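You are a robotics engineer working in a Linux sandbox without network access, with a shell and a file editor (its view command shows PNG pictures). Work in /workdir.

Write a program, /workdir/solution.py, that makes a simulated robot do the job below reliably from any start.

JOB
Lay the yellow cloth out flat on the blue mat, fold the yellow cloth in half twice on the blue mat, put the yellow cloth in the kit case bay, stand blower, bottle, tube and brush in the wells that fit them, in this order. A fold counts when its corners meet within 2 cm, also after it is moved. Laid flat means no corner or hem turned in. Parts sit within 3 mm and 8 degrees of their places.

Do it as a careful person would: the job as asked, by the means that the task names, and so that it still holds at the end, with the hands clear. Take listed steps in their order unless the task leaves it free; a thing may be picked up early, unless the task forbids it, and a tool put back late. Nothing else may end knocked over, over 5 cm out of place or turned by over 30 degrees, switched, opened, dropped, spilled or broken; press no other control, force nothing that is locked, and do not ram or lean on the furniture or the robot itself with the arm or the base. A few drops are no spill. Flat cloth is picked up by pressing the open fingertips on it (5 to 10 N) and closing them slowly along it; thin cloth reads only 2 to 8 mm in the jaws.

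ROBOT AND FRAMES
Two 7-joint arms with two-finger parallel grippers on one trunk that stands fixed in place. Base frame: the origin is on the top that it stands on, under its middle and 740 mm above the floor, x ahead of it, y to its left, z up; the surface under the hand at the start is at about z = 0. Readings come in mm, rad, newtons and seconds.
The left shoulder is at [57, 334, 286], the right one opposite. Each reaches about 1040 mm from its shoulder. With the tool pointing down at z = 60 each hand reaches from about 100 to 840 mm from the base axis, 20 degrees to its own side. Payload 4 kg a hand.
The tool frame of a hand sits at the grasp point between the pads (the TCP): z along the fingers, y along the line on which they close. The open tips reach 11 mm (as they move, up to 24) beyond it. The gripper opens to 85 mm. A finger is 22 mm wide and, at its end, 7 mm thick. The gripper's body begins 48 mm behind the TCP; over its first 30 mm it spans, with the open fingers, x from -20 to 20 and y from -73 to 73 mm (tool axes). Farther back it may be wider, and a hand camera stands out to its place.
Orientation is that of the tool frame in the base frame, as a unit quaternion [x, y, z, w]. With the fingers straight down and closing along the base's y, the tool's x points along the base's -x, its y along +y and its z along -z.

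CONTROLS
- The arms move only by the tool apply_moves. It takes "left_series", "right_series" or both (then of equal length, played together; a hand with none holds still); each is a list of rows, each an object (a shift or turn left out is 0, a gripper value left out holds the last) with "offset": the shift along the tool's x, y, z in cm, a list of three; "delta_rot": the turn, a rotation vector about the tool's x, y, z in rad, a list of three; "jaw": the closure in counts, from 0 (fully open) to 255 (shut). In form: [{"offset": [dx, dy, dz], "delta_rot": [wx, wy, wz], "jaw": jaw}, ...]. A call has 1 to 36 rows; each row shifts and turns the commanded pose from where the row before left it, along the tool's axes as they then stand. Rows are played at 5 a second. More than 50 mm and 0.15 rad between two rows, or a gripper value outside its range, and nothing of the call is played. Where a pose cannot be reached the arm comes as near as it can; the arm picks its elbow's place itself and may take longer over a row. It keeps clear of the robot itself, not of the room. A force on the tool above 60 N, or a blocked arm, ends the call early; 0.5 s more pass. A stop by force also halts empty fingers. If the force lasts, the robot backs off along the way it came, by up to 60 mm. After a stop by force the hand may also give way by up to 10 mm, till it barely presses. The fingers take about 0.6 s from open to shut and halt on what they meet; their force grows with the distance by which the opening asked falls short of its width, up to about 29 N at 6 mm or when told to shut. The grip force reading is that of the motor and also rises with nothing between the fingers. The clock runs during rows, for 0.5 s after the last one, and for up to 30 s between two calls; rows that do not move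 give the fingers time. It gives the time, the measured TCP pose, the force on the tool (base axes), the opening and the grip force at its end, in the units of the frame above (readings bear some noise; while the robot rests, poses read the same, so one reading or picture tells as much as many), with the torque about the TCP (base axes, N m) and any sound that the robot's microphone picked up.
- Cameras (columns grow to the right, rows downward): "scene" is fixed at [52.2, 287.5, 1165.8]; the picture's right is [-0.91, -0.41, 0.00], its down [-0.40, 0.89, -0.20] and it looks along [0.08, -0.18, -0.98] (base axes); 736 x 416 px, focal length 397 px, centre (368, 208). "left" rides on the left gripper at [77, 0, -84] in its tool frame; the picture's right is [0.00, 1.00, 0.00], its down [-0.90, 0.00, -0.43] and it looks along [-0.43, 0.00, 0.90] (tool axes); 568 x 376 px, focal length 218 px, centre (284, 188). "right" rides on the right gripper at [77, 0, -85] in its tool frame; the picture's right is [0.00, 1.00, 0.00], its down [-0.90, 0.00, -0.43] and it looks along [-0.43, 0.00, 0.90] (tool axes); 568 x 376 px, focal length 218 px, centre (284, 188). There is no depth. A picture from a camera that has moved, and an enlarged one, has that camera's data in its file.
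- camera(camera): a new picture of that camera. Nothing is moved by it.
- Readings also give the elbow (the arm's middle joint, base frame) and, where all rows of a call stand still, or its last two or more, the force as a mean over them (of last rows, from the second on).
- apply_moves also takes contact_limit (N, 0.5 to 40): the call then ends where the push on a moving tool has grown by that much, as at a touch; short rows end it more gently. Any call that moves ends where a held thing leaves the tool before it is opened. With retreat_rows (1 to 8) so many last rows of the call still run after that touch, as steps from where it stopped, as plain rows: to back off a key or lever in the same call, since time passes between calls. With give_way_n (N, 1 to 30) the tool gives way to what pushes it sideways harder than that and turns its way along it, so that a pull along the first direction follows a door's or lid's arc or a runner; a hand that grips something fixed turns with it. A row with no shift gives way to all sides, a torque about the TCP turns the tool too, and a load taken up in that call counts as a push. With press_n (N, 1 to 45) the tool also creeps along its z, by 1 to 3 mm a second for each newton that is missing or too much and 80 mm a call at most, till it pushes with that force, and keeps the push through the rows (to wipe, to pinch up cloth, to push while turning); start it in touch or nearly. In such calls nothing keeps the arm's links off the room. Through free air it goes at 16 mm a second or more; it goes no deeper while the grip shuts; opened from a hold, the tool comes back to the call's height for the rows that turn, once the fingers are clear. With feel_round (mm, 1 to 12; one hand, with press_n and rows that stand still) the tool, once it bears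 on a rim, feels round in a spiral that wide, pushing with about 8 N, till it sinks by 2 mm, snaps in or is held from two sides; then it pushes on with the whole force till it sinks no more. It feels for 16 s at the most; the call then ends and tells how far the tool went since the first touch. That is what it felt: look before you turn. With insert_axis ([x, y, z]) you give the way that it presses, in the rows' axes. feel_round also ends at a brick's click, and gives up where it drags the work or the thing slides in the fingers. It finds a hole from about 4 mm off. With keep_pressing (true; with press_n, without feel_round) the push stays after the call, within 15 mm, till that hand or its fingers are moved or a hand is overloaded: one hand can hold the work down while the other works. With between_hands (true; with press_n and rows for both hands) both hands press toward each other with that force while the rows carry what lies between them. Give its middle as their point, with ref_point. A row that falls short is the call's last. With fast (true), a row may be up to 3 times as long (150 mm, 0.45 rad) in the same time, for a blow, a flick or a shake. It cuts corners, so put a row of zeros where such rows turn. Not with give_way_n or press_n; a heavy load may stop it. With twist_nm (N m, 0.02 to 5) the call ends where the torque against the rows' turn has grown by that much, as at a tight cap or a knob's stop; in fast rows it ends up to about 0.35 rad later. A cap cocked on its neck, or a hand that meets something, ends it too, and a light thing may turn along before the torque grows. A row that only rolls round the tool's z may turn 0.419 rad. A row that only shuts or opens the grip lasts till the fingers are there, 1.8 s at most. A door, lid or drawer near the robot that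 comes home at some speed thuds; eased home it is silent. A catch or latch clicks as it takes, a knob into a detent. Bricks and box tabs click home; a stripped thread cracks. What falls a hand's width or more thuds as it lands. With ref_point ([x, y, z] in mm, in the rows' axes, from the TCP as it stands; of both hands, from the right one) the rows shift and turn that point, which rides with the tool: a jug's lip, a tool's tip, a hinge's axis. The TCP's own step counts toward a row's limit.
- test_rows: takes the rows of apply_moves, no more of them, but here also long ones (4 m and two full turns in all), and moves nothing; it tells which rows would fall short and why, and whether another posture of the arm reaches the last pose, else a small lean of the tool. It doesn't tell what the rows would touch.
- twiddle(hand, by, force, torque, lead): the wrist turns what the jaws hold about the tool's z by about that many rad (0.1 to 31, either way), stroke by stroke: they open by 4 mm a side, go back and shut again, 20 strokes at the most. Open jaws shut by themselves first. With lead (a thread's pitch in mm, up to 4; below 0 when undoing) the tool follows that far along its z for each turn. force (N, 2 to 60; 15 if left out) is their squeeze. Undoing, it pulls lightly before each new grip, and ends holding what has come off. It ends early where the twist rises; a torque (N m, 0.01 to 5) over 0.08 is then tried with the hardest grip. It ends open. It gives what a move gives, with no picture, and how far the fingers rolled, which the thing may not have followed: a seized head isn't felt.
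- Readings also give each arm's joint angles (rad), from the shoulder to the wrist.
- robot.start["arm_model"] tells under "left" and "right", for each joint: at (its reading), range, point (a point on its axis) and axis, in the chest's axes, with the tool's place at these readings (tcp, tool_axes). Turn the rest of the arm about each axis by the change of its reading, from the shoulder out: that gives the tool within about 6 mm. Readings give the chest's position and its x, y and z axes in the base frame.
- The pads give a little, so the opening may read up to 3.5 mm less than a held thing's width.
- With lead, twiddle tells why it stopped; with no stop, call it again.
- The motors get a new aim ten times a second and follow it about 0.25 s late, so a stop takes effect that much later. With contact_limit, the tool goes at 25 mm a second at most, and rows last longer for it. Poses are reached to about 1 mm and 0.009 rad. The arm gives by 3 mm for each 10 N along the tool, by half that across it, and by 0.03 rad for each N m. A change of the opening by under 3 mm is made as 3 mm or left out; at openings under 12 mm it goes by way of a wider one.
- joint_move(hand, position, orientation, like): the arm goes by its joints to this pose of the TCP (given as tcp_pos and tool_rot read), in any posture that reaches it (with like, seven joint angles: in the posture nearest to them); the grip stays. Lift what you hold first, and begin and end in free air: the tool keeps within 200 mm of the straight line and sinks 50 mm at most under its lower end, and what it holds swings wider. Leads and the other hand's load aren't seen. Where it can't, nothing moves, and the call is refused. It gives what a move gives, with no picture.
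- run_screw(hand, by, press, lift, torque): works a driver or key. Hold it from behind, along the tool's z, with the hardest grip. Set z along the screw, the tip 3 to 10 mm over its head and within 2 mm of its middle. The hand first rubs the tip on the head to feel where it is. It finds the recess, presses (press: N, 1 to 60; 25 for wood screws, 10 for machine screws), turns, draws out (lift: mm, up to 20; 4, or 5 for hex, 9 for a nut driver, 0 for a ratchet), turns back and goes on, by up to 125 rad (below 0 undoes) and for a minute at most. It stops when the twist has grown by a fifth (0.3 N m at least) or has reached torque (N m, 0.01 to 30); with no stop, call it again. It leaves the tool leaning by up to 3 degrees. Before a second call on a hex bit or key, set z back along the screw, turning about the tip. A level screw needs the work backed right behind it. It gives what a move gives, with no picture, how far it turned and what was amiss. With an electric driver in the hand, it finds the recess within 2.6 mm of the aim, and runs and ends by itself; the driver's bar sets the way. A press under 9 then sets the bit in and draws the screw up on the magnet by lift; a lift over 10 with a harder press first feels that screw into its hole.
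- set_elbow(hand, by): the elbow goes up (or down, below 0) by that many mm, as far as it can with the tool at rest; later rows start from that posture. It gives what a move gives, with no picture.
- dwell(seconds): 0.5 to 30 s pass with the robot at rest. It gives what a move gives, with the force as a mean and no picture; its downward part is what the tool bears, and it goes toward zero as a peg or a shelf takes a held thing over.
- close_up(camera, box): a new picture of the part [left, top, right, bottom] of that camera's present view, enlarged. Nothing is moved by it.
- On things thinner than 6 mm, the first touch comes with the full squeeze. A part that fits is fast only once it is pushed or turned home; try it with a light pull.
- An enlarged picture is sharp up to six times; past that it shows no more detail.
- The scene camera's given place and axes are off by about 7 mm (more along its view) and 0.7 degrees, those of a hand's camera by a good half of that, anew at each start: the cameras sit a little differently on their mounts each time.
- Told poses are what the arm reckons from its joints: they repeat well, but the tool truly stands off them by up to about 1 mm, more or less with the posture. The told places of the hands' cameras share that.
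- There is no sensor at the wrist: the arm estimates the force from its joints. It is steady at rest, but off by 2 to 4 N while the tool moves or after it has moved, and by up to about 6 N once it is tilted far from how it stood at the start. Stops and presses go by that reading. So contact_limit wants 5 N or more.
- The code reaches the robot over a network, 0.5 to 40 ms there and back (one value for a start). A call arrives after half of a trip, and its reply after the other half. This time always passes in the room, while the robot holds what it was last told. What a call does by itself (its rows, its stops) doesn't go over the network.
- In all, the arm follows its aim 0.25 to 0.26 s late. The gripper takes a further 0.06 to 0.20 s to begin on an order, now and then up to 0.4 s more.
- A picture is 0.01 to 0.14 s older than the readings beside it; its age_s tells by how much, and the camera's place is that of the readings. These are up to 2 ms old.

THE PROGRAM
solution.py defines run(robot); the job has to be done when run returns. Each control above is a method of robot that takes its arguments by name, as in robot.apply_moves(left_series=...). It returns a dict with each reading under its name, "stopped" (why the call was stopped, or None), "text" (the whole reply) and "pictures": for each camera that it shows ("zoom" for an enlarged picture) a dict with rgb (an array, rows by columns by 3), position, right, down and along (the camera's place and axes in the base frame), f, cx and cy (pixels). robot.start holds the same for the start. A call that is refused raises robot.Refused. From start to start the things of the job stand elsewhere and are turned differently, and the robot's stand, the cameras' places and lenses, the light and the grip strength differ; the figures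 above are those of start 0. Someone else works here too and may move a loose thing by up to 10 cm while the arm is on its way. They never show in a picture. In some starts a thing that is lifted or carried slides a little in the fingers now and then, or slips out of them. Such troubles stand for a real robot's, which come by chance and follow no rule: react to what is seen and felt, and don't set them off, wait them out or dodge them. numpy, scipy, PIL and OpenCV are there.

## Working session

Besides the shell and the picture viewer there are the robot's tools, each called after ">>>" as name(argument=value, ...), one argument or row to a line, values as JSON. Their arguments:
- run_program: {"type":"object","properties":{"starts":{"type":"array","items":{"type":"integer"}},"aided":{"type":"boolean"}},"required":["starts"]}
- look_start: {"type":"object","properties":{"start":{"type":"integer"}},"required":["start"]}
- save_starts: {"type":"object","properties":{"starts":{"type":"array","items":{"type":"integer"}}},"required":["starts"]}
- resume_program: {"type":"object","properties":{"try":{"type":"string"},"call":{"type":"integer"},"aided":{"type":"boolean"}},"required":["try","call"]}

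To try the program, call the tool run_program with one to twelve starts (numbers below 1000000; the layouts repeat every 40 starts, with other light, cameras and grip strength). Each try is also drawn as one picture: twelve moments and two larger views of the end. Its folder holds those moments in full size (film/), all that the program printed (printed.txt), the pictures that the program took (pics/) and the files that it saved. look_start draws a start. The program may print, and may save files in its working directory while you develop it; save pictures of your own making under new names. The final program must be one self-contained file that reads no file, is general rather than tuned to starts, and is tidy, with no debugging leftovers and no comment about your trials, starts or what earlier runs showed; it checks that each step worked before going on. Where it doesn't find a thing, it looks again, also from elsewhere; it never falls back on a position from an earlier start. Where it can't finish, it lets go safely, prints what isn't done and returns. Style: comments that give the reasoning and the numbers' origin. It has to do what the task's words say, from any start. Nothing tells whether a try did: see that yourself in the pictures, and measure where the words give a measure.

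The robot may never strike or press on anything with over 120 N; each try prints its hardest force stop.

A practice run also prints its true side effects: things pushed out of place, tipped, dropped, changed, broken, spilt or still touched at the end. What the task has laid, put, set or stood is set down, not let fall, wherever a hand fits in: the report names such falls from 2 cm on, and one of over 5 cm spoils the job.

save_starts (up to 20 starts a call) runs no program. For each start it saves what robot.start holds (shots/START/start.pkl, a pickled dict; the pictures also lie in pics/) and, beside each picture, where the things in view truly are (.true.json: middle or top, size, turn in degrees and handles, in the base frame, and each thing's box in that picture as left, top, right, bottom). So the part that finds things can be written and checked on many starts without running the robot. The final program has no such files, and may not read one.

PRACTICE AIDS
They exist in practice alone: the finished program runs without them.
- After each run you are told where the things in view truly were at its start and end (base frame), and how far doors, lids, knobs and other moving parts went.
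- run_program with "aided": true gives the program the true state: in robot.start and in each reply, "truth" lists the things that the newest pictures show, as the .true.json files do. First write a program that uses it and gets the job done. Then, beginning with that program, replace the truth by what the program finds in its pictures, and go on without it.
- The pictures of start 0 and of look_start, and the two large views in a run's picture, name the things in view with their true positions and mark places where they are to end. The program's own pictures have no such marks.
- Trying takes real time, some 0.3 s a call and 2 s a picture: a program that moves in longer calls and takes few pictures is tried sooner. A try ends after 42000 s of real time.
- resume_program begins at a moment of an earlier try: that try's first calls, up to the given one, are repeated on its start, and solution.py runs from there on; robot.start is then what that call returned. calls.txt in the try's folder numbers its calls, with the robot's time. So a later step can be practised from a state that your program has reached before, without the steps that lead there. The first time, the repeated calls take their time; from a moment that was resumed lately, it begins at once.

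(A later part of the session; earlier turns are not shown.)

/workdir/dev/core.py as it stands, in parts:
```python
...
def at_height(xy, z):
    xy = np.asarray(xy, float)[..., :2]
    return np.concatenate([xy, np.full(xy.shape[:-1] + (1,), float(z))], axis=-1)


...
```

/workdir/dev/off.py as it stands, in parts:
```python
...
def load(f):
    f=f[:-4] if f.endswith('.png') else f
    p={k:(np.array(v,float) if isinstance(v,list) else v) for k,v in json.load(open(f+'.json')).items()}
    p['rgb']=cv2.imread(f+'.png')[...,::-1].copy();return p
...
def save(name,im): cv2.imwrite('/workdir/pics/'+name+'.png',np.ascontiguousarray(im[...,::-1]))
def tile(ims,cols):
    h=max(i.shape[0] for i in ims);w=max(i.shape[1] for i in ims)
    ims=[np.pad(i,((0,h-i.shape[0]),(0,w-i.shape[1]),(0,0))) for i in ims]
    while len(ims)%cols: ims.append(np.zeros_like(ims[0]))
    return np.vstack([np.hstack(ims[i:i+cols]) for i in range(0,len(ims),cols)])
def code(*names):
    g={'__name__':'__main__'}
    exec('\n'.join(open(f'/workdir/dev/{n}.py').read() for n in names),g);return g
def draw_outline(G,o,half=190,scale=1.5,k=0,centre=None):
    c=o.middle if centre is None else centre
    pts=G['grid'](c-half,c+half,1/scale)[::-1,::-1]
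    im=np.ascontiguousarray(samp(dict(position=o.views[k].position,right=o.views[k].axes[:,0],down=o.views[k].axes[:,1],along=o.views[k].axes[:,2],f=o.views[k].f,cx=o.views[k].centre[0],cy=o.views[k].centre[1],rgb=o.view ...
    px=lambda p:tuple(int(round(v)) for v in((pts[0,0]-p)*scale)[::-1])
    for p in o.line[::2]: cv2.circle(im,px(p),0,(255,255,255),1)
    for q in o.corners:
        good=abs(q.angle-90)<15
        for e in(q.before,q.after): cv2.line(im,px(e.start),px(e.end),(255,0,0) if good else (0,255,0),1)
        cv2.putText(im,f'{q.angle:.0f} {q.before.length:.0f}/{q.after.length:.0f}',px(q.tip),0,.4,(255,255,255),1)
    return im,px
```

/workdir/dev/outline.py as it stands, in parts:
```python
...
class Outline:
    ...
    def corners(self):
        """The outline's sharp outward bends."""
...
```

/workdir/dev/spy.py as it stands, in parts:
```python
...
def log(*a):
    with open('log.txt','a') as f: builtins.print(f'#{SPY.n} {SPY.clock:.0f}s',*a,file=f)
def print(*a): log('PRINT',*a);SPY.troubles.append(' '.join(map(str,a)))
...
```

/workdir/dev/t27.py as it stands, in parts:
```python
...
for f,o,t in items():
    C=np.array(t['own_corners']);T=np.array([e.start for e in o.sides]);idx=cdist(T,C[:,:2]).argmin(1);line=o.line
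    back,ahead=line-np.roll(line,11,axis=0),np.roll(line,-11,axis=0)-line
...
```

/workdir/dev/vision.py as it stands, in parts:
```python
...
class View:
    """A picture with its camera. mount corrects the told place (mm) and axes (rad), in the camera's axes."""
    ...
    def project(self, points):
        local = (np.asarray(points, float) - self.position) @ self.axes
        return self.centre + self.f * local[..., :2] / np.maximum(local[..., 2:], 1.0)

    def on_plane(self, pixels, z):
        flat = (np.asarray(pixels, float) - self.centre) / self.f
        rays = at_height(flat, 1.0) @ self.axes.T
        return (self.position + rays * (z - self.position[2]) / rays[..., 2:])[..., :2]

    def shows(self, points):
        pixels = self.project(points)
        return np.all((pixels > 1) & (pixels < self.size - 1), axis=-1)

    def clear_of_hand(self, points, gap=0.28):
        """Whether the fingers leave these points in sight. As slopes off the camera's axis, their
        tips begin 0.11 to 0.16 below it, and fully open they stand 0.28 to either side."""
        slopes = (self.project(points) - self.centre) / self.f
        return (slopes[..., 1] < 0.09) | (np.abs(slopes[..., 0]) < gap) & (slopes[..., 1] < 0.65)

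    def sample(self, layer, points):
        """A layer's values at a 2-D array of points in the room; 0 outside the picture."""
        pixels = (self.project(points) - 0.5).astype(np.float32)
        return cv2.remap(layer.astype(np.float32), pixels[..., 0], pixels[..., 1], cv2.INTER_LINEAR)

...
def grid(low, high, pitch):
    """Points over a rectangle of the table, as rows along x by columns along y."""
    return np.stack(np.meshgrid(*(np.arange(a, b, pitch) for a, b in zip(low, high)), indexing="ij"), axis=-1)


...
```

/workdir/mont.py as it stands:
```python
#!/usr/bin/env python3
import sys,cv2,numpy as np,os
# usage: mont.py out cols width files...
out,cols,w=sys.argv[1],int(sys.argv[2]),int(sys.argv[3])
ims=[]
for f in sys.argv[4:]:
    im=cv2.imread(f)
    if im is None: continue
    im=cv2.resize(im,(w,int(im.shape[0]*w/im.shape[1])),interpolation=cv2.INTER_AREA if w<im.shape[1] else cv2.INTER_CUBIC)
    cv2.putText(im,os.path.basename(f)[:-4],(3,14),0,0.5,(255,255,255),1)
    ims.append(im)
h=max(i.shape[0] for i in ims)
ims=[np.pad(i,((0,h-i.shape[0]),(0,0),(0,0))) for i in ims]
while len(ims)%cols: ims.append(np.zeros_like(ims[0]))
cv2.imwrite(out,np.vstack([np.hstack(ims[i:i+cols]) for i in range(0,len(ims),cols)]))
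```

```bash
cd /workdir && for s in 23 24; do echo == $s; ./fl 056_start$s | grep -v "corner [lr]"; done; for s in 14 15 18 19 20 21; do echo == $s; ./fl 056_start$s 125 | grep -E "STAGE|pinch|shut|half|land|laid|pushed|T:|drag" | cut -d' ' -f3- ; done
```

```text
== 23
#174 234s STAGE 1 [[513,200,1],[213,205,1],[198,-110,5],[487,-108,1]] t13 o0.96 
#174 234s fold 1 -90
#180 242s pinch [2.0, 2.0]
#186 251s half [[529,-4,3],[225,-15,1],[199,188,109],[493,185,97]] t125 o0.67  [504,192,115] [2.0, 1.7]
#192 255s close [[532,-17,3],[228,-5,1],[217,49,54],[510,61,44]] t72 o0.5  [521,59,62] [2.0, 2.0]
#208 270s sides [[145,156],[312,313]] 5.9 0 0.493 25
#208 270s STAGE 2 [[531,-57,3],[228,-6,1],[222,8,4],[514,-18,11]] t16 o0.49 MISS1 43
#211 288s pinch [4.0, 2.3]
#214 292s dragged [[542,-59,2],[245,3,1],[243,7,6],[528,-21,3]] t15 o0.48 MISS1 41 [479,92,69] [37.3, 37.3]
#224 299s ready [[542,-59,2],[245,3,1],[243,7,6],[528,-21,3]] t15 o0.48 MISS1 41 [527,82,76] [85.1, 84.8]
#226 305s shut [[547,-55,17],[252,6,1],[251,10,6],[534,-20,9]] t29 o0.47 MISS1 38 [541,87,4] [8.2, 1.7]
#231 314s half [[281,-73,133],[504,-23,1],[514,33,5],[276,14,45]] t144 o0.36  [281,67,118] [8.2, 1.7]
#237 316s half [[266,-72,133],[492,-23,1],[503,33,5],[264,15,45]] t144 o0.36  [266,67,118] [8.2, 1.7]
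#243 318s half [[250,-72,133],[476,-23,1],[487,33,5],[249,14,45]] t144 o0.36  [251,66,118] [8.2, 1.7]
#246 319s T: the strips lower half didnt come to lie straight
#267 360s sides [[81,114],[221,251]] 25.7 3 0.222 -77
#267 360s STAGE 0 [[279,-26,9],[432,9,1],[400,36,1],[257,33,12]] t62 o0.24 MISS1 63
#419 610s STAGE 1 [[225,-132,10],[213,170,1],[511,186,1],[519,-110,18]] t18 o0.95 
#419 610s fold 1 -90
#426 620s pinch [0.0, 1.7]
#427 623s fold 1 90
#433 635s pinch [1.3, 1.7]
#434 639s spread 303 faces 92 to 180
#441 654s pinch [1.7, 1.7]
#457 682s sides [[294,313],[308,308]] 11.5 1 0.975 -17
#457 682s STAGE 0 [[511,-100,6],[218,-110,5],[198,194,1],[492,205,14]] t14 o0.95 
== 24
#438 726s STAGE 1 [[213,201,1],[215,-107,1],[517,-115,8],[518,196,11]] t13 o0.98 
#438 726s fold 1 -90
#445 737s pinch [1.7, 0.0]
#446 740s fold 1 90
#447 740s    test: right hand would fall short: row 7 (row 7: joint 4 at its end (1 is at the shoulder); short by 8.0 mm and 0.0 rad; n
#448 740s    test: left hand would fall short: row 4, 5 (row 4: the arm would meet the other arm; short by 70.0 mm and 0.471 rad; anoth
#455 757s pinch [1.9, 1.7]
#461 766s half [[204,-102,120],[205,123,6],[513,126,11],[490,-86,109]] t129 o0.76  [211,-101,117] [1.9, 1.7]
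#467 770s close [[205,61,67],[205,123,6],[513,127,11],[488,83,51]] t76 o0.5  [211,62,64] [1.9, 1.7]
#483 785s sides [[154,152],[319,311]] 3.2 0 0.505 -10
#483 785s STAGE 2 [[202,116,5],[204,125,3],[516,129,8],[490,109,1]] t15 o0.51 MISS1 34
#486 803s pinch [1.9, 1.7]
#489 809s dragged [[254,118,3],[254,123,2],[554,133,-12],[535,111,3]] t14 o0.49 MISS1 33 [479,111,69] [36.7, 37.2]
#499 815s ready [[254,118,3],[254,123,2],[554,133,-12],[535,111,3]] t14 o0.49 MISS1 33 [528,118,75] [85.2, 85.2]
#501 821s shut [[267,109,4],[267,114,3],[541,132,3],[544,112,10]] t33 o0.46 MISS1 21 [542,124,5] [2.9, 7.2]
#506 831s half [[477,77,9],[493,46,1],[282,75,118],[281,55,125]] t151 o0.35 MISS1 36 [282,66,120] [2.9, 7.2]
#512 835s close [[474,78,9],[492,47,1],[414,70,60],[415,50,66]] t90 o0.26 MISS1 37 MISS2 101 [414,62,62] [2.9, 7.2]
#516 838s landed [[470,81,8],[491,51,1],[453,69,10],[456,49,17]] t39 o0.25 MISS1 37 MISS2 43 [454,60,12] [2.9, 7.2]
#530 858s sides [[148,152],[157,170]] 10.9 0 0.256 -28
#530 858s STAGE 0 [[470,82,7],[492,52,2],[456,69,4],[466,53,7]] t26 o0.26 MISS1 38 MISS2 40
== 14
STAGE 1 [[512,227,1],[207,193,1],[218,-97,1],[519,-88,2]] t11 o0.95 
pinch [1.9, 1.9]
half [[497,-31,1],[192,-3,14],[207,181,105],[505,192,118]] t129 o0.7  [503,192,117] [1.9, 1.9]
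STAGE 2 [[499,-25,1],[187,-35,8],[187,-34,8],[490,-5,2]] t14 o0.5 MISS1 22
pinch [4.2, 1.9]
dragged [[557,-24,-22],[253,-26,8],[255,-25,8],[554,-19,4]] t12 o0.49 MISS1 27 [478,118,68] [36.9, 36.9]
shut [[545,-24,9],[265,-25,8],[266,-24,8],[557,-18,36]] t37 o0.47 MISS1 30 [542,120,5] [3.0, 2.7]
half [[282,-76,124],[487,-78,3],[486,-82,1],[281,-69,153]] t154 o0.34 MISS1 30 [281,65,120] [3.0, 2.7]
landed [[471,-80,16],[488,-79,3],[487,-82,1],[485,-73,42]] t43 o0.24 MISS1 30 MISS2 42 [470,62,12] [2.7, 2.7]
STAGE 3 [[478,-82,2],[488,-79,2],[487,-83,1],[501,-78,10]] t19 o0.26 MISS1 17 MISS2 25
pushed [[544,-80,0],[554,-77,-5],[551,-80,-7],[567,-75,-1]] t16 o0.26 MISS1 18 MISS2 24 [390,-1,67] [85.1, 85.1]
shut [[542,-79,10],[551,-77,14],[549,-81,12],[559,-73,37]] t39 o0.24 MISS1 28 MISS2 32 [542,67,5] [3.0, 9.5]
laid [[423,282,19],[425,284,26],[425,281,22],[429,284,49]] t50 o0.22 MISS1 27 MISS2 31 [422,426,13] [3.0, 4.2]
STAGE 4 [[444,284,13],[450,287,12],[459,292,6],[468,290,19]] t23 o0.25 MISS1 16 MISS2 25
== 15
STAGE 1 [[205,157,1],[499,147,1],[506,-161,8],[198,-146,5]] t16 o0.94 
pinch [1.6, 1.6]
half [[212,-140,102],[496,-141,105],[510,64,1],[203,47,5]] t125 o0.68  [220,-152,116] [1.6, 1.6]
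STAGE 2 [[214,50,5],[502,50,2],[514,69,1],[207,58,3]] t16 o0.48 MISS1 22
pinch [2.4, 0.0]
dragged [[223,54,5],[504,58,5],[518,67,1],[215,57,1]] t17 o0.48 MISS1 17 [439,48,69] [36.8, 36.5]
T: the strip wasnt pinched up
STAGE 2 [[223,54,5],[504,58,5],[518,67,1],[215,57,1]] t17 o0.48 MISS1 17
pinch [1.9, 3.2]
dragged [[265,65,6],[546,59,7],[555,68,-2],[256,67,2]] t16 o0.48 MISS1 16 [479,53,70] [36.5, 37.6]
shut [[274,72,8],[555,48,34],[553,62,26],[261,69,3]] t34 o0.48 MISS1 16 [543,58,5] [2.4, 1.9]
half [[491,80,1],[282,55,150],[282,70,144],[502,69,3]] t150 o0.36 MISS1 16 [282,65,119] [1.9, 1.9]
landed [[503,78,1],[496,61,40],[494,76,33],[514,67,5]] t40 o0.25 MISS1 17 MISS2 43 [482,71,12] [1.9, 1.9]
STAGE 3 [[513,79,1],[524,70,10],[520,80,6],[525,69,5]] t19 o0.26 MISS1 16 MISS2 17
pushed [[552,66,-5],[563,56,6],[561,66,1],[565,55,-1]] t19 o0.26 MISS1 17 MISS2 18 [395,-15,67] [85.1, 85.1]
shut [[550,64,19],[557,55,39],[554,65,30],[555,51,33]] t49 o0.22 MISS1 20 MISS2 23 [542,57,7] [3.2, 3.2]
laid [[425,382,27],[428,373,47],[427,383,38],[428,369,41]] t62 o0.2 MISS1 19 MISS2 22 [419,374,12] [3.2, 2.9]
STAGE 4 [[448,382,5],[463,377,17],[460,382,5],[465,371,7]] t22 o0.25 MISS1 20 MISS2 20
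== 18
STAGE 1 [[150,202,1],[145,-103,8],[452,-117,1],[458,193,10]] t10 o0.97 
pinch [1.9, 1.6]
half [[166,-29,7],[166,186,105],[467,188,106],[474,-16,5]] t124 o0.72  [163,193,116] [1.9, 1.6]
STAGE 2 [[164,-31,5],[176,-24,2],[478,-15,4],[476,-31,1]] t14 o0.5 MISS1 16
pinch [1.9, 1.9]
dragged [[207,-38,5],[218,-31,2],[505,-16,2],[503,-27,1]] t16 o0.48 MISS1 13 [428,113,70] [37.5, 37.2]
shut [[209,-38,6],[220,-31,2],[505,-15,33],[503,-26,25]] t33 o0.48 MISS1 14 [493,117,6] [2.5, 2.8]
half [[448,-83,5],[438,-85,11],[231,-66,150],[232,-77,143]] t150 o0.36 MISS1 13 [232,65,121] [2.5, 2.5]
landed [[460,-79,1],[452,-85,1],[447,-72,39],[444,-83,31]] t39 o0.25 MISS1 14 MISS2 41 [430,56,12] [2.5, 2.5]
STAGE 3 [[462,-79,1],[452,-85,1],[465,-75,13],[461,-84,8]] t17 o0.26 MISS1 12 MISS2 20
pushed [[506,-91,-1],[496,-96,0],[511,-87,10],[505,-96,6]] t15 o0.25 MISS1 12 MISS2 20 [341,-15,67] [82.8, 85.2]
shut [[503,-90,30],[499,-94,21],[507,-87,42],[503,-93,32]] t43 o0.23 MISS1 12 MISS2 24 [492,50,6] [2.8, 3.1]
laid [[377,285,37],[375,281,27],[379,287,50],[377,282,38]] t51 o0.21 MISS1 13 MISS2 24 [372,426,12] [2.8, 3.1]
STAGE 4 [[409,287,5],[399,281,5],[412,289,13],[408,284,6]] t19 o0.25 MISS1 12 MISS2 17
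== 19
STAGE 1 [[200,206,5],[212,-100,2],[511,-100,2],[485,192,1]] t11 o0.94 
pinch [1.7, 2.1]
half [[211,-26,3],[207,191,115],[484,185,97],[500,-6,13]] t127 o0.7  [501,191,116] [1.7, 2.1]
STAGE 2 [[212,-33,1],[212,-12,4],[505,2,2],[501,-11,9]] t17 o0.49 MISS1 21
pinch [1.7, 2.1]
dragged [[271,-54,1],[271,-35,4],[556,-2,-11],[553,-11,-2]] t15 o0.48 MISS1 19 [477,113,69] [37.2, 36.8]
shut [[279,-50,1],[281,-31,5],[564,-2,40],[547,-19,19]] t40 o0.47 MISS1 32 [539,118,5] [2.1, 2.7]
half [[482,-82,5],[469,-85,11],[287,-51,162],[281,-69,136]] t162 o0.33 MISS1 32 [280,65,119] [2.1, 2.7]
landed [[494,-78,2],[479,-86,8],[489,-60,44],[470,-77,25]] t44 o0.24 MISS1 32 MISS2 46 [458,57,12] [2.1, 2.7]
STAGE 3 [[494,-79,3],[480,-85,10],[499,-65,7],[483,-76,16]] t23 o0.25 MISS1 21 MISS2 28
pushed [[550,-86,2],[536,-91,10],[556,-72,6],[540,-82,16]] t23 o0.26 MISS1 21 MISS2 28 [393,-15,66] [85.3, 85.3]
shut [[552,-84,25],[547,-94,14],[547,-69,20],[549,-81,21]] t37 o0.23 MISS1 16 MISS2 26 [540,51,7] [4.0, 4.4]
laid [[427,285,36],[425,276,23],[424,300,31],[425,288,31]] t47 o0.21 MISS1 16 MISS2 25 [420,420,14] [3.1, 4.0]
STAGE 4 [[461,286,9],[451,277,11],[455,298,6],[448,288,18]] t30 o0.25 MISS1 17 MISS2 22
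== 20
STAGE 1 [[195,206,1],[199,-102,2],[499,-111,2],[499,197,1]] t10 o0.95 
pinch [1.7, 1.7]
half [[208,-29,2],[231,179,102],[495,180,102],[514,-13,10]] t127 o0.71  [503,192,117] [1.7, 1.7]
STAGE 2 [[206,-34,1],[224,-23,2],[511,7,4],[517,-15,9]] t18 o0.49 MISS1 23
pinch [1.7, 3.6]
dragged [[253,-26,1],[270,-15,2],[549,-2,6],[553,-17,7]] t15 o0.48 MISS1 20 [478,112,69] [37.0, 37.0]
shut [[258,-19,1],[276,-8,2],[551,-21,25],[551,-16,25]] t34 o0.47 MISS1 21 [541,115,6] [2.3, 2.0]
half [[506,-53,5],[499,-52,1],[282,-73,142],[282,-68,143]] t151 o0.35 MISS1 8 [280,60,120] [2.3, 2.0]
landed [[504,-58,1],[496,-57,1],[493,-51,31],[493,-46,32]] t40 o0.24 MISS1 8 MISS2 35 [487,83,13] [2.3, 2.0]
STAGE 3 [[502,-58,1],[495,-58,1],[505,-53,14],[509,-50,7]] t16 o0.26 MISS1 9 MISS2 17
pushed [[558,-41,-5],[551,-41,-3],[563,-36,9],[564,-32,1]] t16 o0.26 MISS1 9 MISS2 18 [390,34,66] [82.8, 85.1]
shut [[554,-39,31],[550,-41,21],[558,-36,45],[559,-29,43]] t45 o0.22 MISS1 11 MISS2 27 [541,103,5] [3.6, 4.0]
laid [[427,284,40],[426,284,30],[428,286,55],[430,293,54]] t55 o0.2 MISS1 10 MISS2 26 [421,427,12] [3.6, 3.3]
STAGE 4 [[463,285,5],[462,287,5],[472,293,16],[474,296,10]] t18 o0.25 MISS1 7 MISS2 16
== 21
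STAGE 1 [[511,-232,1],[511,80,2],[211,85,1],[221,-203,1]] t17 o0.95 
pinch [0.0, 0.0]
pinch [0.3, 1.7]
pinch [1.7, 1.7]
STAGE 1 [[509,110,1],[197,98,1],[205,-203,1],[510,-204,5]] t11 o0.98 
pinch [1.7, 0.0]
pinch [1.7, 2.0]
half [[508,-123,1],[197,-117,5],[208,92,122],[501,78,111]] t128 o0.69  [502,92,116] [1.7, 2.0]
STAGE 2 [[510,-119,1],[196,-140,3],[199,-132,4],[500,-107,4]] t14 o0.5 MISS1 16
pinch [3.3, 2.6]
dragged [[551,-124,4],[256,-139,2],[263,-137,3],[546,-115,4]] t15 o0.48 MISS1 10 [477,17,70] [37.0, 36.3]
shut [[551,-120,25],[262,-126,2],[269,-125,4],[548,-112,20]] t35 o0.47 MISS1 10 [541,19,5] [2.3, 2.3]
half [[281,-74,143],[496,-70,1],[490,-73,1],[280,-66,137]] t152 o0.35 MISS1 10 [280,64,119] [2.3, 2.3]
landed [[489,-69,31],[497,-70,1],[491,-73,1],[485,-61,26]] t41 o0.25 MISS1 10 MISS2 31 [475,68,12] [2.3, 2.3]
STAGE 3 [[503,-72,3],[497,-70,1],[490,-73,1],[494,-65,6]] t19 o0.26 MISS1 10 MISS2 13
pushed [[555,-74,2],[549,-72,0],[543,-75,1],[546,-66,6]] t18 o0.26 MISS1 11 MISS2 13 [386,6,68] [85.1, 85.1]
shut [[555,-71,32],[550,-72,21],[545,-75,13],[551,-64,26]] t43 o0.23 MISS1 10 MISS2 22 [541,70,9] [2.3, 3.3]
laid [[428,188,41],[425,187,30],[422,184,20],[425,194,34]] t50 o0.22 MISS1 11 MISS2 22 [418,326,14] [2.3, 2.6]
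STAGE 4 [[461,187,9],[459,191,7],[455,187,5],[450,193,15]] t22 o0.25 MISS1 13 MISS2 14
```

```bash
cd /workdir && cat > dev/looks.py <<'E'
import sys,re,glob
def looks(run):
    """(name of look, stage shown, previous stage) for each look"""
    out=[];name=None;prev=0
    for l in open(f'/workdir/runs/{run}/log.txt'):
        w=l.split()
        if len(w)>3 and w[2]=='look': name=w[3]
        if len(w)>3 and w[2]=='STAGE': out.append((name,int(w[3]),prev));prev=int(w[3])
    return out
if __name__=='__main__':
    for d in sorted(glob.glob(f'/workdir/runs/{sys.argv[1]}_start*')):
        for n,s,p in looks(d.split('/')[-1]):
            if eval(sys.argv[2]): print(f'{d}/{n}.png')
E
cat > dev/corners.py <<'E'
# corners.py out RUN cond : rectified crops round the true corners
from off import *
from looks import looks
import pickle,sys
G=code('core','vision');View,grid,at_height=G['View'],G['grid'],G['at_height']
rows=[]
for d in sorted(glob.glob(f'/workdir/runs/{sys.argv[2]}_start*')):
    for n,s,p in looks(d.split('/')[-1]):
        st=int(d.split('start')[1])
        if not eval(sys.argv[3]): continue
        *V,T=pickle.load(open(f'{d}/{n}.pkl','rb'));V=[View(*v) for v in V];C=np.array(T['own_corners']);row=[]
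        spots=C if s<2 and p==0 else [C[np.argmin(C[:,0])],C[np.argmax(C[:,0])]] if p==1 else [C.mean(0)]
        for c in spots:
            H=40;pts=grid(c[:2]-H,c[:2]+H,H/90)[::-1,::-1]
            v=min([v for v in V if v.shows(c) and v.clear_of_hand(c)] or V,key=lambda v:np.linalg.norm(v.position-c)/v.f)
            im=np.ascontiguousarray(np.dstack([v.sample(v.picture['rgb'][...,k],at_height(pts,2)) for k in range(3)]).astype(np.uint8))
            for q in C:
                u=v.on_plane(v.project(q),2);cv2.circle(im,tuple(int(x) for x in((pts[0,0]-u)*90/H)[::-1]),3,(255,0,255),1)
            cv2.putText(im,f'{st}{n} z{c[2]:.0f}',(2,12),0,.42,(255,255,255),1);row.append(im)
        rows+=row
save(sys.argv[1],tile(rows,8))
E
cd dev && python3 corners.py a 056 "s==1"
```

```text
(no output)
```

View /workdir/pics/a.png

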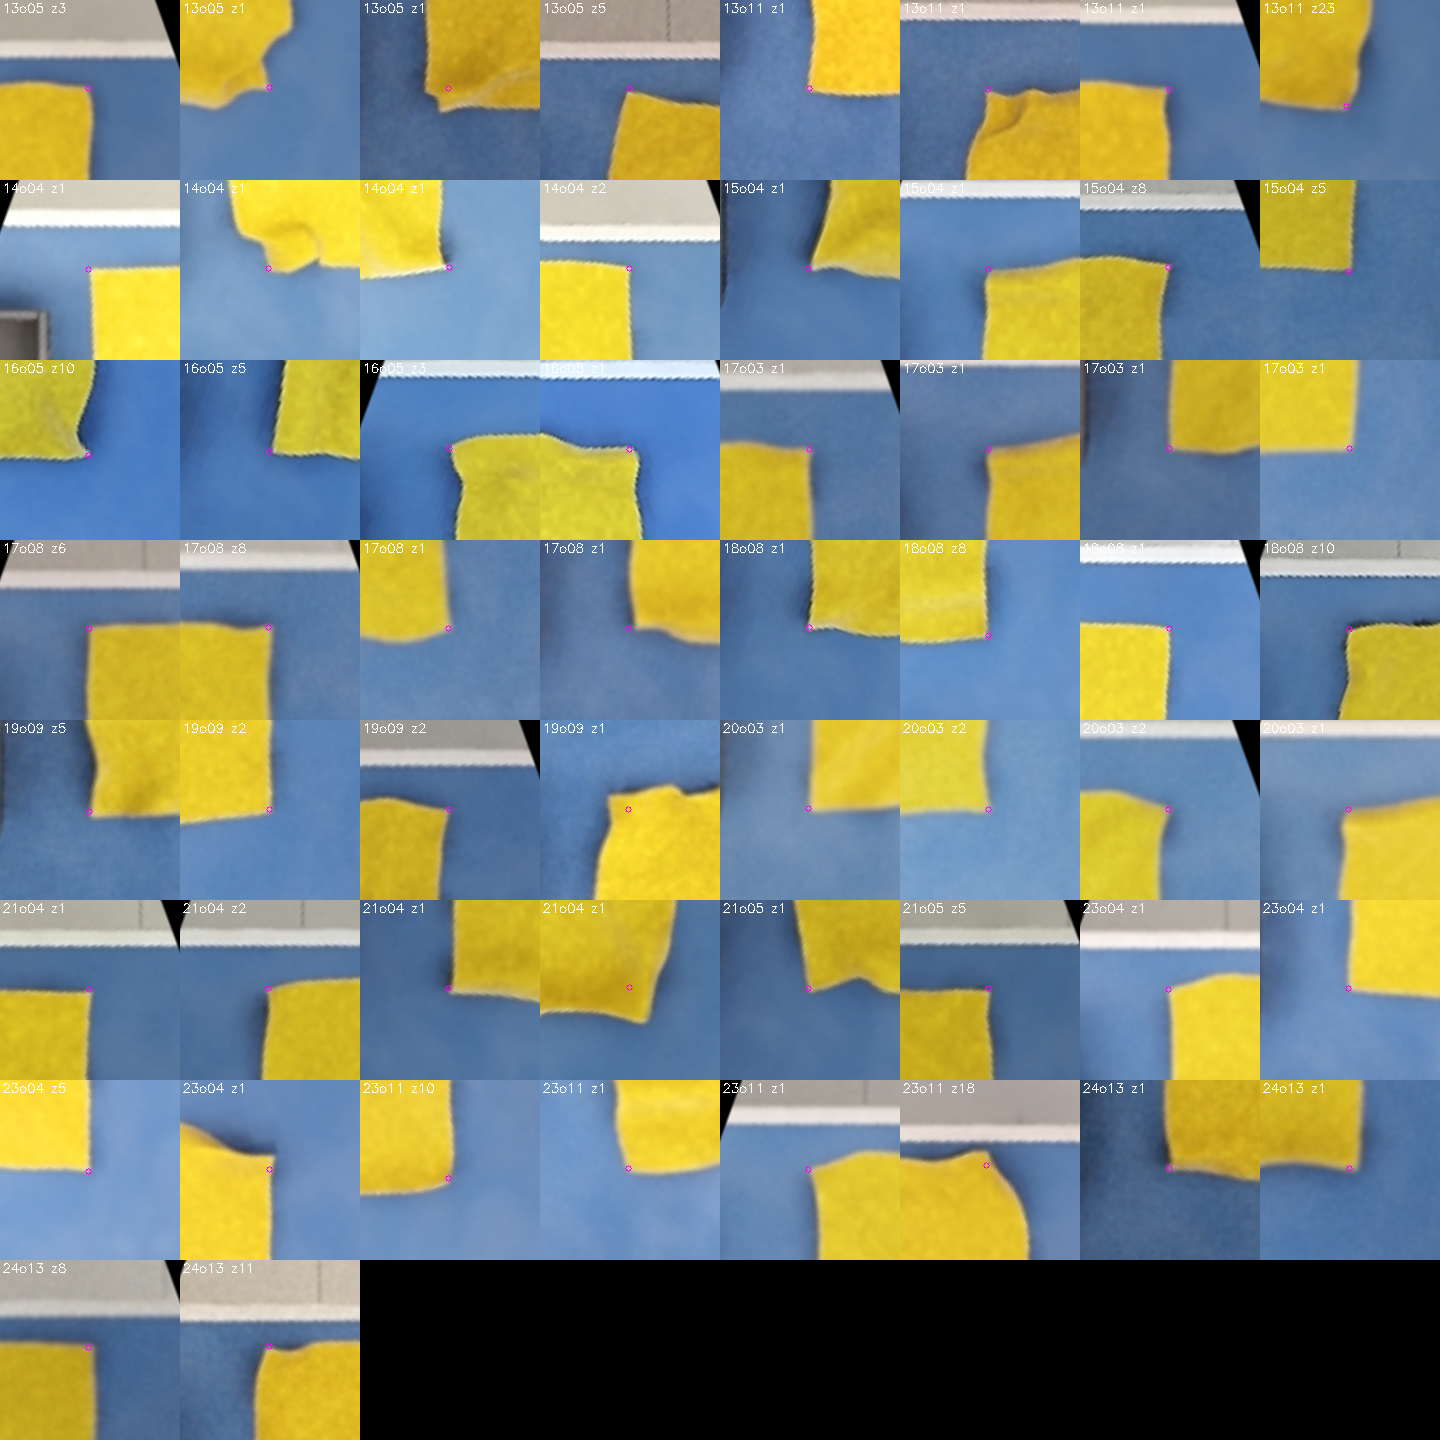

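```bash
cd /workdir && ./mont.py pics/a.png 5 310 $(cd dev; python3 looks.py 056 "p==1 and s!=1" | head -15); (cd dev; python3 looks.py 056 "p==1 and s!=1" | sed 's/.*start//' | tr '\n' ' ')
```

```text
13/o06.png 13/o12.png 14/o05.png 15/o05.png 16/o06.png 17/o04.png 17/o09.png 18/o09.png 19/o10.png 20/o04.png 21/o06.png 23/o05.png 23/o12.png 24/o14.png 
```

View /workdir/pics/a.png

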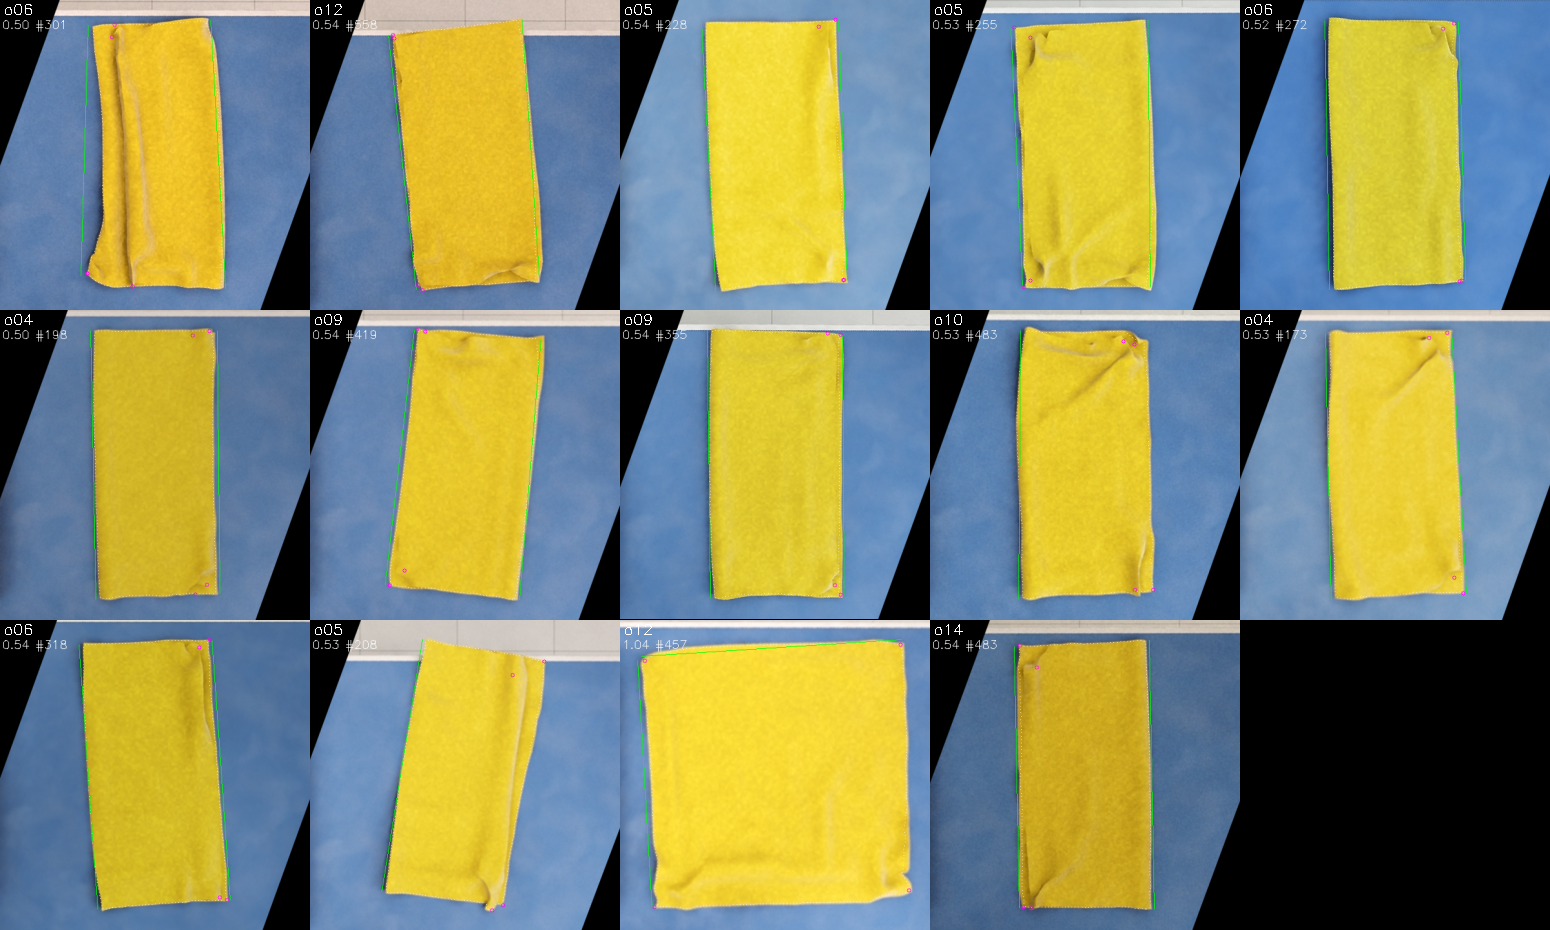

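```bash
cd /workdir && cat > dev/picof.py <<'E'
import glob,re,sys
def pics(run):
    L=[l.split() for l in open(f'/workdir/runs/{run}/calls.txt')]
    shots=[int(l[0]) for l in L if l[3] in('camera','close_up')]
    files=sorted(glob.glob(f'/workdir/runs/{run}/pics/*.png'),key=lambda f:int(f.split('/')[-1].split('_')[0]))[3:]
    return dict(zip(shots,files))
def pic_of(run,call): return pics(run)[call]
if __name__=='__main__':
    print(' '.join(pic_of(sys.argv[1]+'_start'+a.split('#')[0],int(c)) for a in sys.argv[2:] for c in a.split('#')[1].split(',')))
E
./mont.py pics/a.png 4 390 $(python3 dev/picof.py 056 23#184,185,190,191 13#277,278,283,284 17#174,175,180,181 24#459,460,465,466)
```

```text
(no output)
```

View /workdir/pics/a.png

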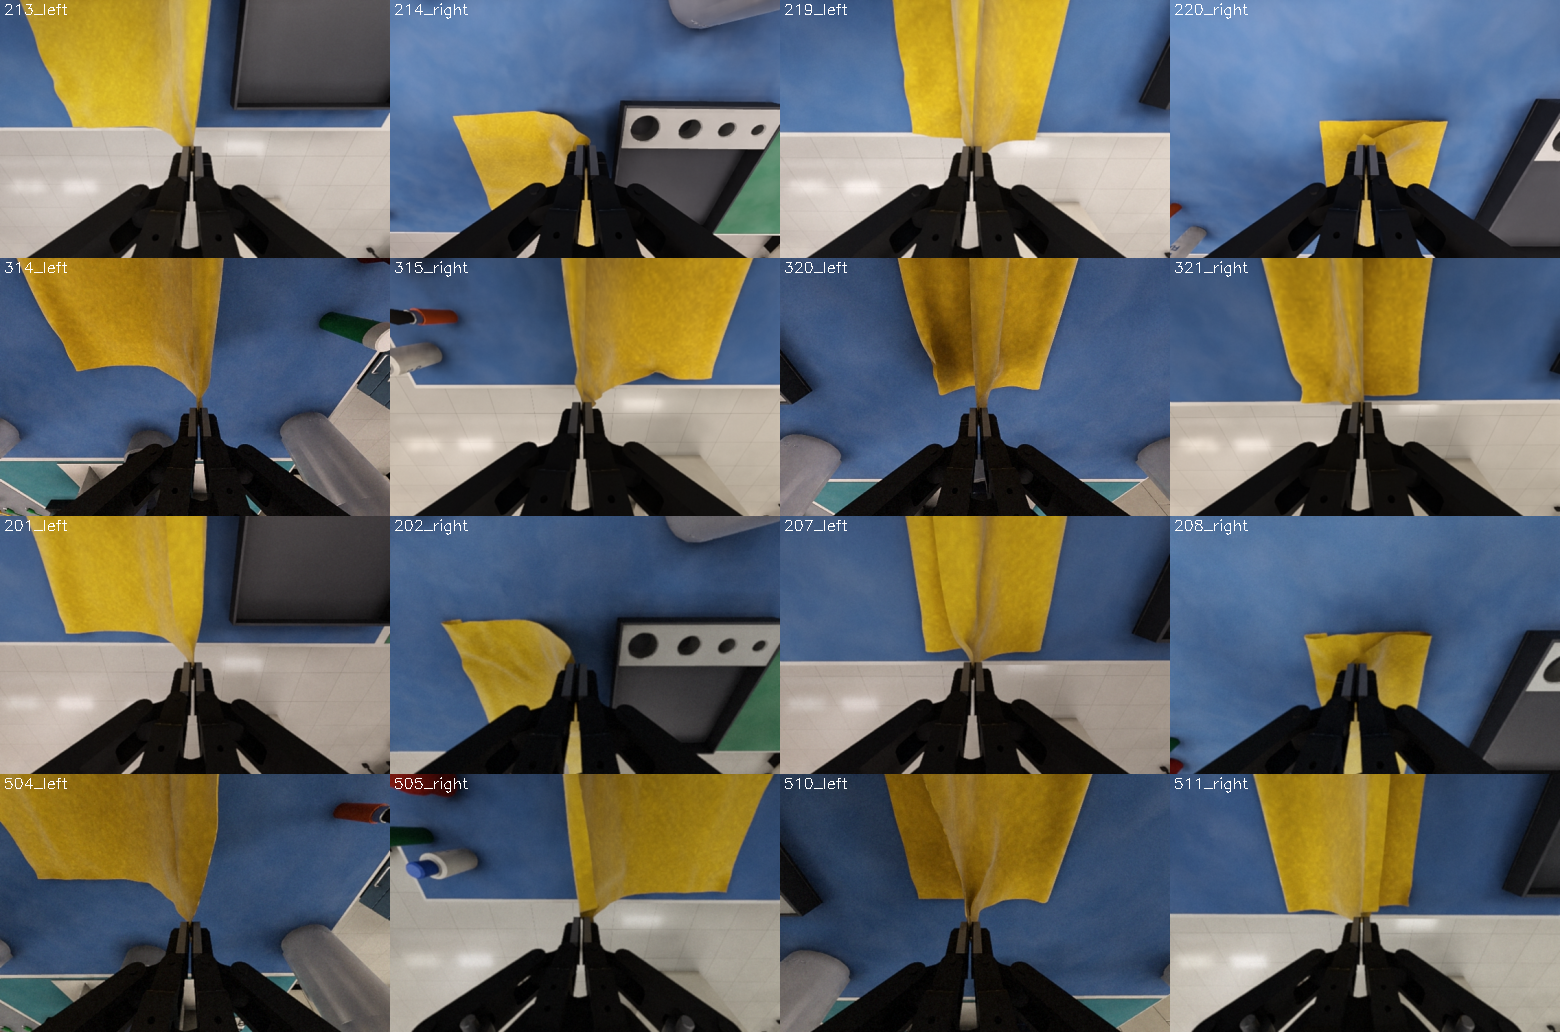

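```bash
cd /workdir && for f in runs/047_start*/log.txt runs/02[04]_start*/log.txt; do grep -A1 -E "STAGE 1" <(grep STAGE $f) | grep -v "STAGE 1" | grep STAGE | sed "s/^/$(echo $f | cut -d/ -f2) /" | cut -c1-130; done; grep -n "def fold_once" -A32 dev/cloth_v047.py | cut -c1-170; grep -E "STAGE|half|close|land|shut" runs/054_start11/log.txt runs/055_start11/log.txt -h | cut -c1-130 | head -20
```

```text
047_start0 #201 277s STAGE 2 [[195,-69,2],[512,-72,2],[520,-70,3],[213,-72,7]] top 12 open 0.5 MISS1 19
047_start12 #331 543s STAGE 2 [[201,-71,3],[201,-71,2],[513,-70,1],[508,-72,1]] top 15 open 0.49 MISS1 5
047_start2 #216 324s STAGE 2 [[462,-77,2],[157,-59,6],[158,-86,1],[469,-70,1]] top 14 open 0.5 MISS1 27
047_start3 #189 276s STAGE 0 [[527,-52,5],[507,-42,1],[204,-70,2],[219,-70,2]] top 16 open 0.5 MISS1 23
047_start3 #363 590s STAGE 2 [[518,-69,5],[506,-69,1],[205,-72,1],[218,-58,1]] top 21 open 0.48 MISS1 19
047_start4 #282 410s STAGE 2 [[517,-71,7],[206,-67,13],[195,-68,3],[508,-70,7]] top 14 open 0.5 MISS1 15
047_start5 #238 385s STAGE 2 [[466,-74,1],[160,-68,4],[147,-67,1],[461,-73,2]] top 13 open 0.49 MISS1 13
477:    def fold_once(self, outline):
478-        """Lifted along its middle, the cloth hangs with its halves face to face, and is trailed down so.
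479-        The corners are never touched, so they stay flat. The crease is laid along x, which puts the
480-        hands side by side for the next fold; it is trailed toward the case, which is then not in the way."""
481-        ways = [self.crease_way(outline, across, 90) for across in (0, 90)]
482-        for way in sorted(filter(None, ways), key=lambda way: way.cost):
483-            log('fold 1', round(bearing(span_of(way.poses[0]))))
484-            poses, widths = self.take(outline, way, MIDDLE) or (None, None)
485-            if poses and min(widths.values()) > EMPTY:
486-                self.let_fall_over(self.trail(way, poses), 90, 2)
487-                return
488-            if poses:
489-                self.unpinch(poses, MIDDLE.opening)
490-                raise Trouble("the cloth wasn't pinched up for its first fold")
491-        self.start_over(outline)
492-
493-    def start_over(self, outline):
494-        self.stage = HEAP
495-        self.flatten(outline)
496-
497-    def flip_way(self, outline, toward):
498-        """The way to turn one end of the strip over onto the one that faces toward. The arch is lower than
499-        a half circle, so the lower half isn't lifted. The hand that has the cloth's corners aims for theirs."""
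500-        marks, goals = (edge_marks(outline.side(facing), SCOOP_TWO) for facing in (toward + 180, toward))
501-        points, ends = np.array([mark.point for mark in marks]), np.array([mark.point for mark in goals[::-1]])
502-        hem = np.argmin(points[:, 1])
503-        ends[1 - hem] = ends[hem] + (np.linalg.norm(points[0] - points[1]) - 1) * unit(ends[1 - hem] - ends[hem])
504-        ends -= at_height(5 * goals[0].inward, 0)  # the hems keep a bend from the scoop, which leaves them short
505-        stations = [points + (1 - np.cos(angle)) / 2 * (ends - points) + 85 * np.sin(angle) * UP
506-                    for angle in np.radians([0, 20, 45, 70, 90, 110, 135, 155, 172, 180])]
507-        return self.pair_way(marks, stations, SCOOP_TWO)
508-
509-    def brush_out(self, poses, ahead):
#16 441s shut [[550,-13,21],[249,-11,3],[250,-7,1],[551,-14,25]] top 26 open 0.48 MISS1 5 [542,-17,6] [2.9, 2.6]
#21 452s half [[340,69,137],[561,73,-30],[555,82,-33],[340,68,140]] top 142 open 0.37 MISS1 11 [340,65,120] [2.6, 2.6]
#27 457s close [[476,74,64],[547,72,3],[547,81,6],[477,73,67]] top 68 open 0.28 MISS1 9 MISS2 95 [469,70,49] [2.6, 2.6]
#31 460s landed [[544,73,24],[554,73,-4],[552,82,-3],[545,72,28]] top 28 open 0.25 MISS1 9 MISS2 33 [536,69,10] [2.6, 2.6]
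#59 508s shut [[548,76,20],[548,71,18],[547,79,15],[549,76,24]] top 25 open 0.24 MISS1 9 MISS2 10 [541,71,7] [4.5, 3.8]
#16 376s STAGE 1 [[194,-217,1],[200,97,1],[504,99,1],[503,-211,1]] top 11 open 0.99 
#28 393s half [[190,15,1],[215,-187,112],[509,-203,115],[498,24,11]] top 125 open 0.72  [220,-201,116] [1.9, 1.9]
#34 397s close [[189,21,1],[203,-45,41],[498,-48,48],[497,19,11]] top 57 open 0.55 MISS1 78 [208,-58,48] [1.9, 1.9]
#50 412s STAGE 2 [[188,22,1],[201,0,2],[498,11,5],[502,21,5]] top 14 open 0.51 MISS1 26
#66 444s shut [[248,25,1],[260,4,3],[550,5,26],[550,12,24]] top 26 open 0.5 MISS1 24 [541,7,6] [2.6, 0.0]
#81 461s STAGE 2 [[247,25,1],[260,4,3],[561,9,-5],[560,18,-6]] top 15 open 0.5 MISS1 25
#91 475s shut [[250,23,1],[263,2,3],[551,8,26],[551,13,26]] top 30 open 0.48 MISS1 25 [541,8,6] [1.9, 1.9]
#96 484s half [[503,80,5],[501,62,3],[281,65,142],[281,70,143]] top 146 open 0.37 MISS1 18 [281,65,120] [1.9, 1.9]
#102 489s close [[504,80,5],[501,62,2],[453,70,69],[453,75,69]] top 72 open 0.27 MISS1 18 MISS2 83 [445,70,48] [1.9, 1.9]
#106 491s landed [[511,81,5],[509,63,2],[492,69,30],[493,74,29]] top 32 open 0.25 MISS1 18 MISS2 34 [482,69,10] [1.9, 1.9]
#119 506s STAGE 3 [[511,83,3],[510,65,1],[503,75,12],[504,80,11]] top 20 open 0.26 MISS1 16 MISS2 19
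#146 536s STAGE 3 [[541,84,2],[540,66,1],[534,75,12],[534,80,11]] top 20 open 0.26 MISS1 15 MISS2 18
```

```bash
cd /workdir && ./mont.py pics/a.png 4 390 $(python3 dev/picof.py 056 16#284,285,291,292 13#577,578,580,581 24#497,498,504,505 21#$(grep -E " half " runs/056_start21/log.txt | tail -1 | awk '{n=substr($1,2); print n-2","n-1","n+1","n+2}'))
```

```text
(no output)
```

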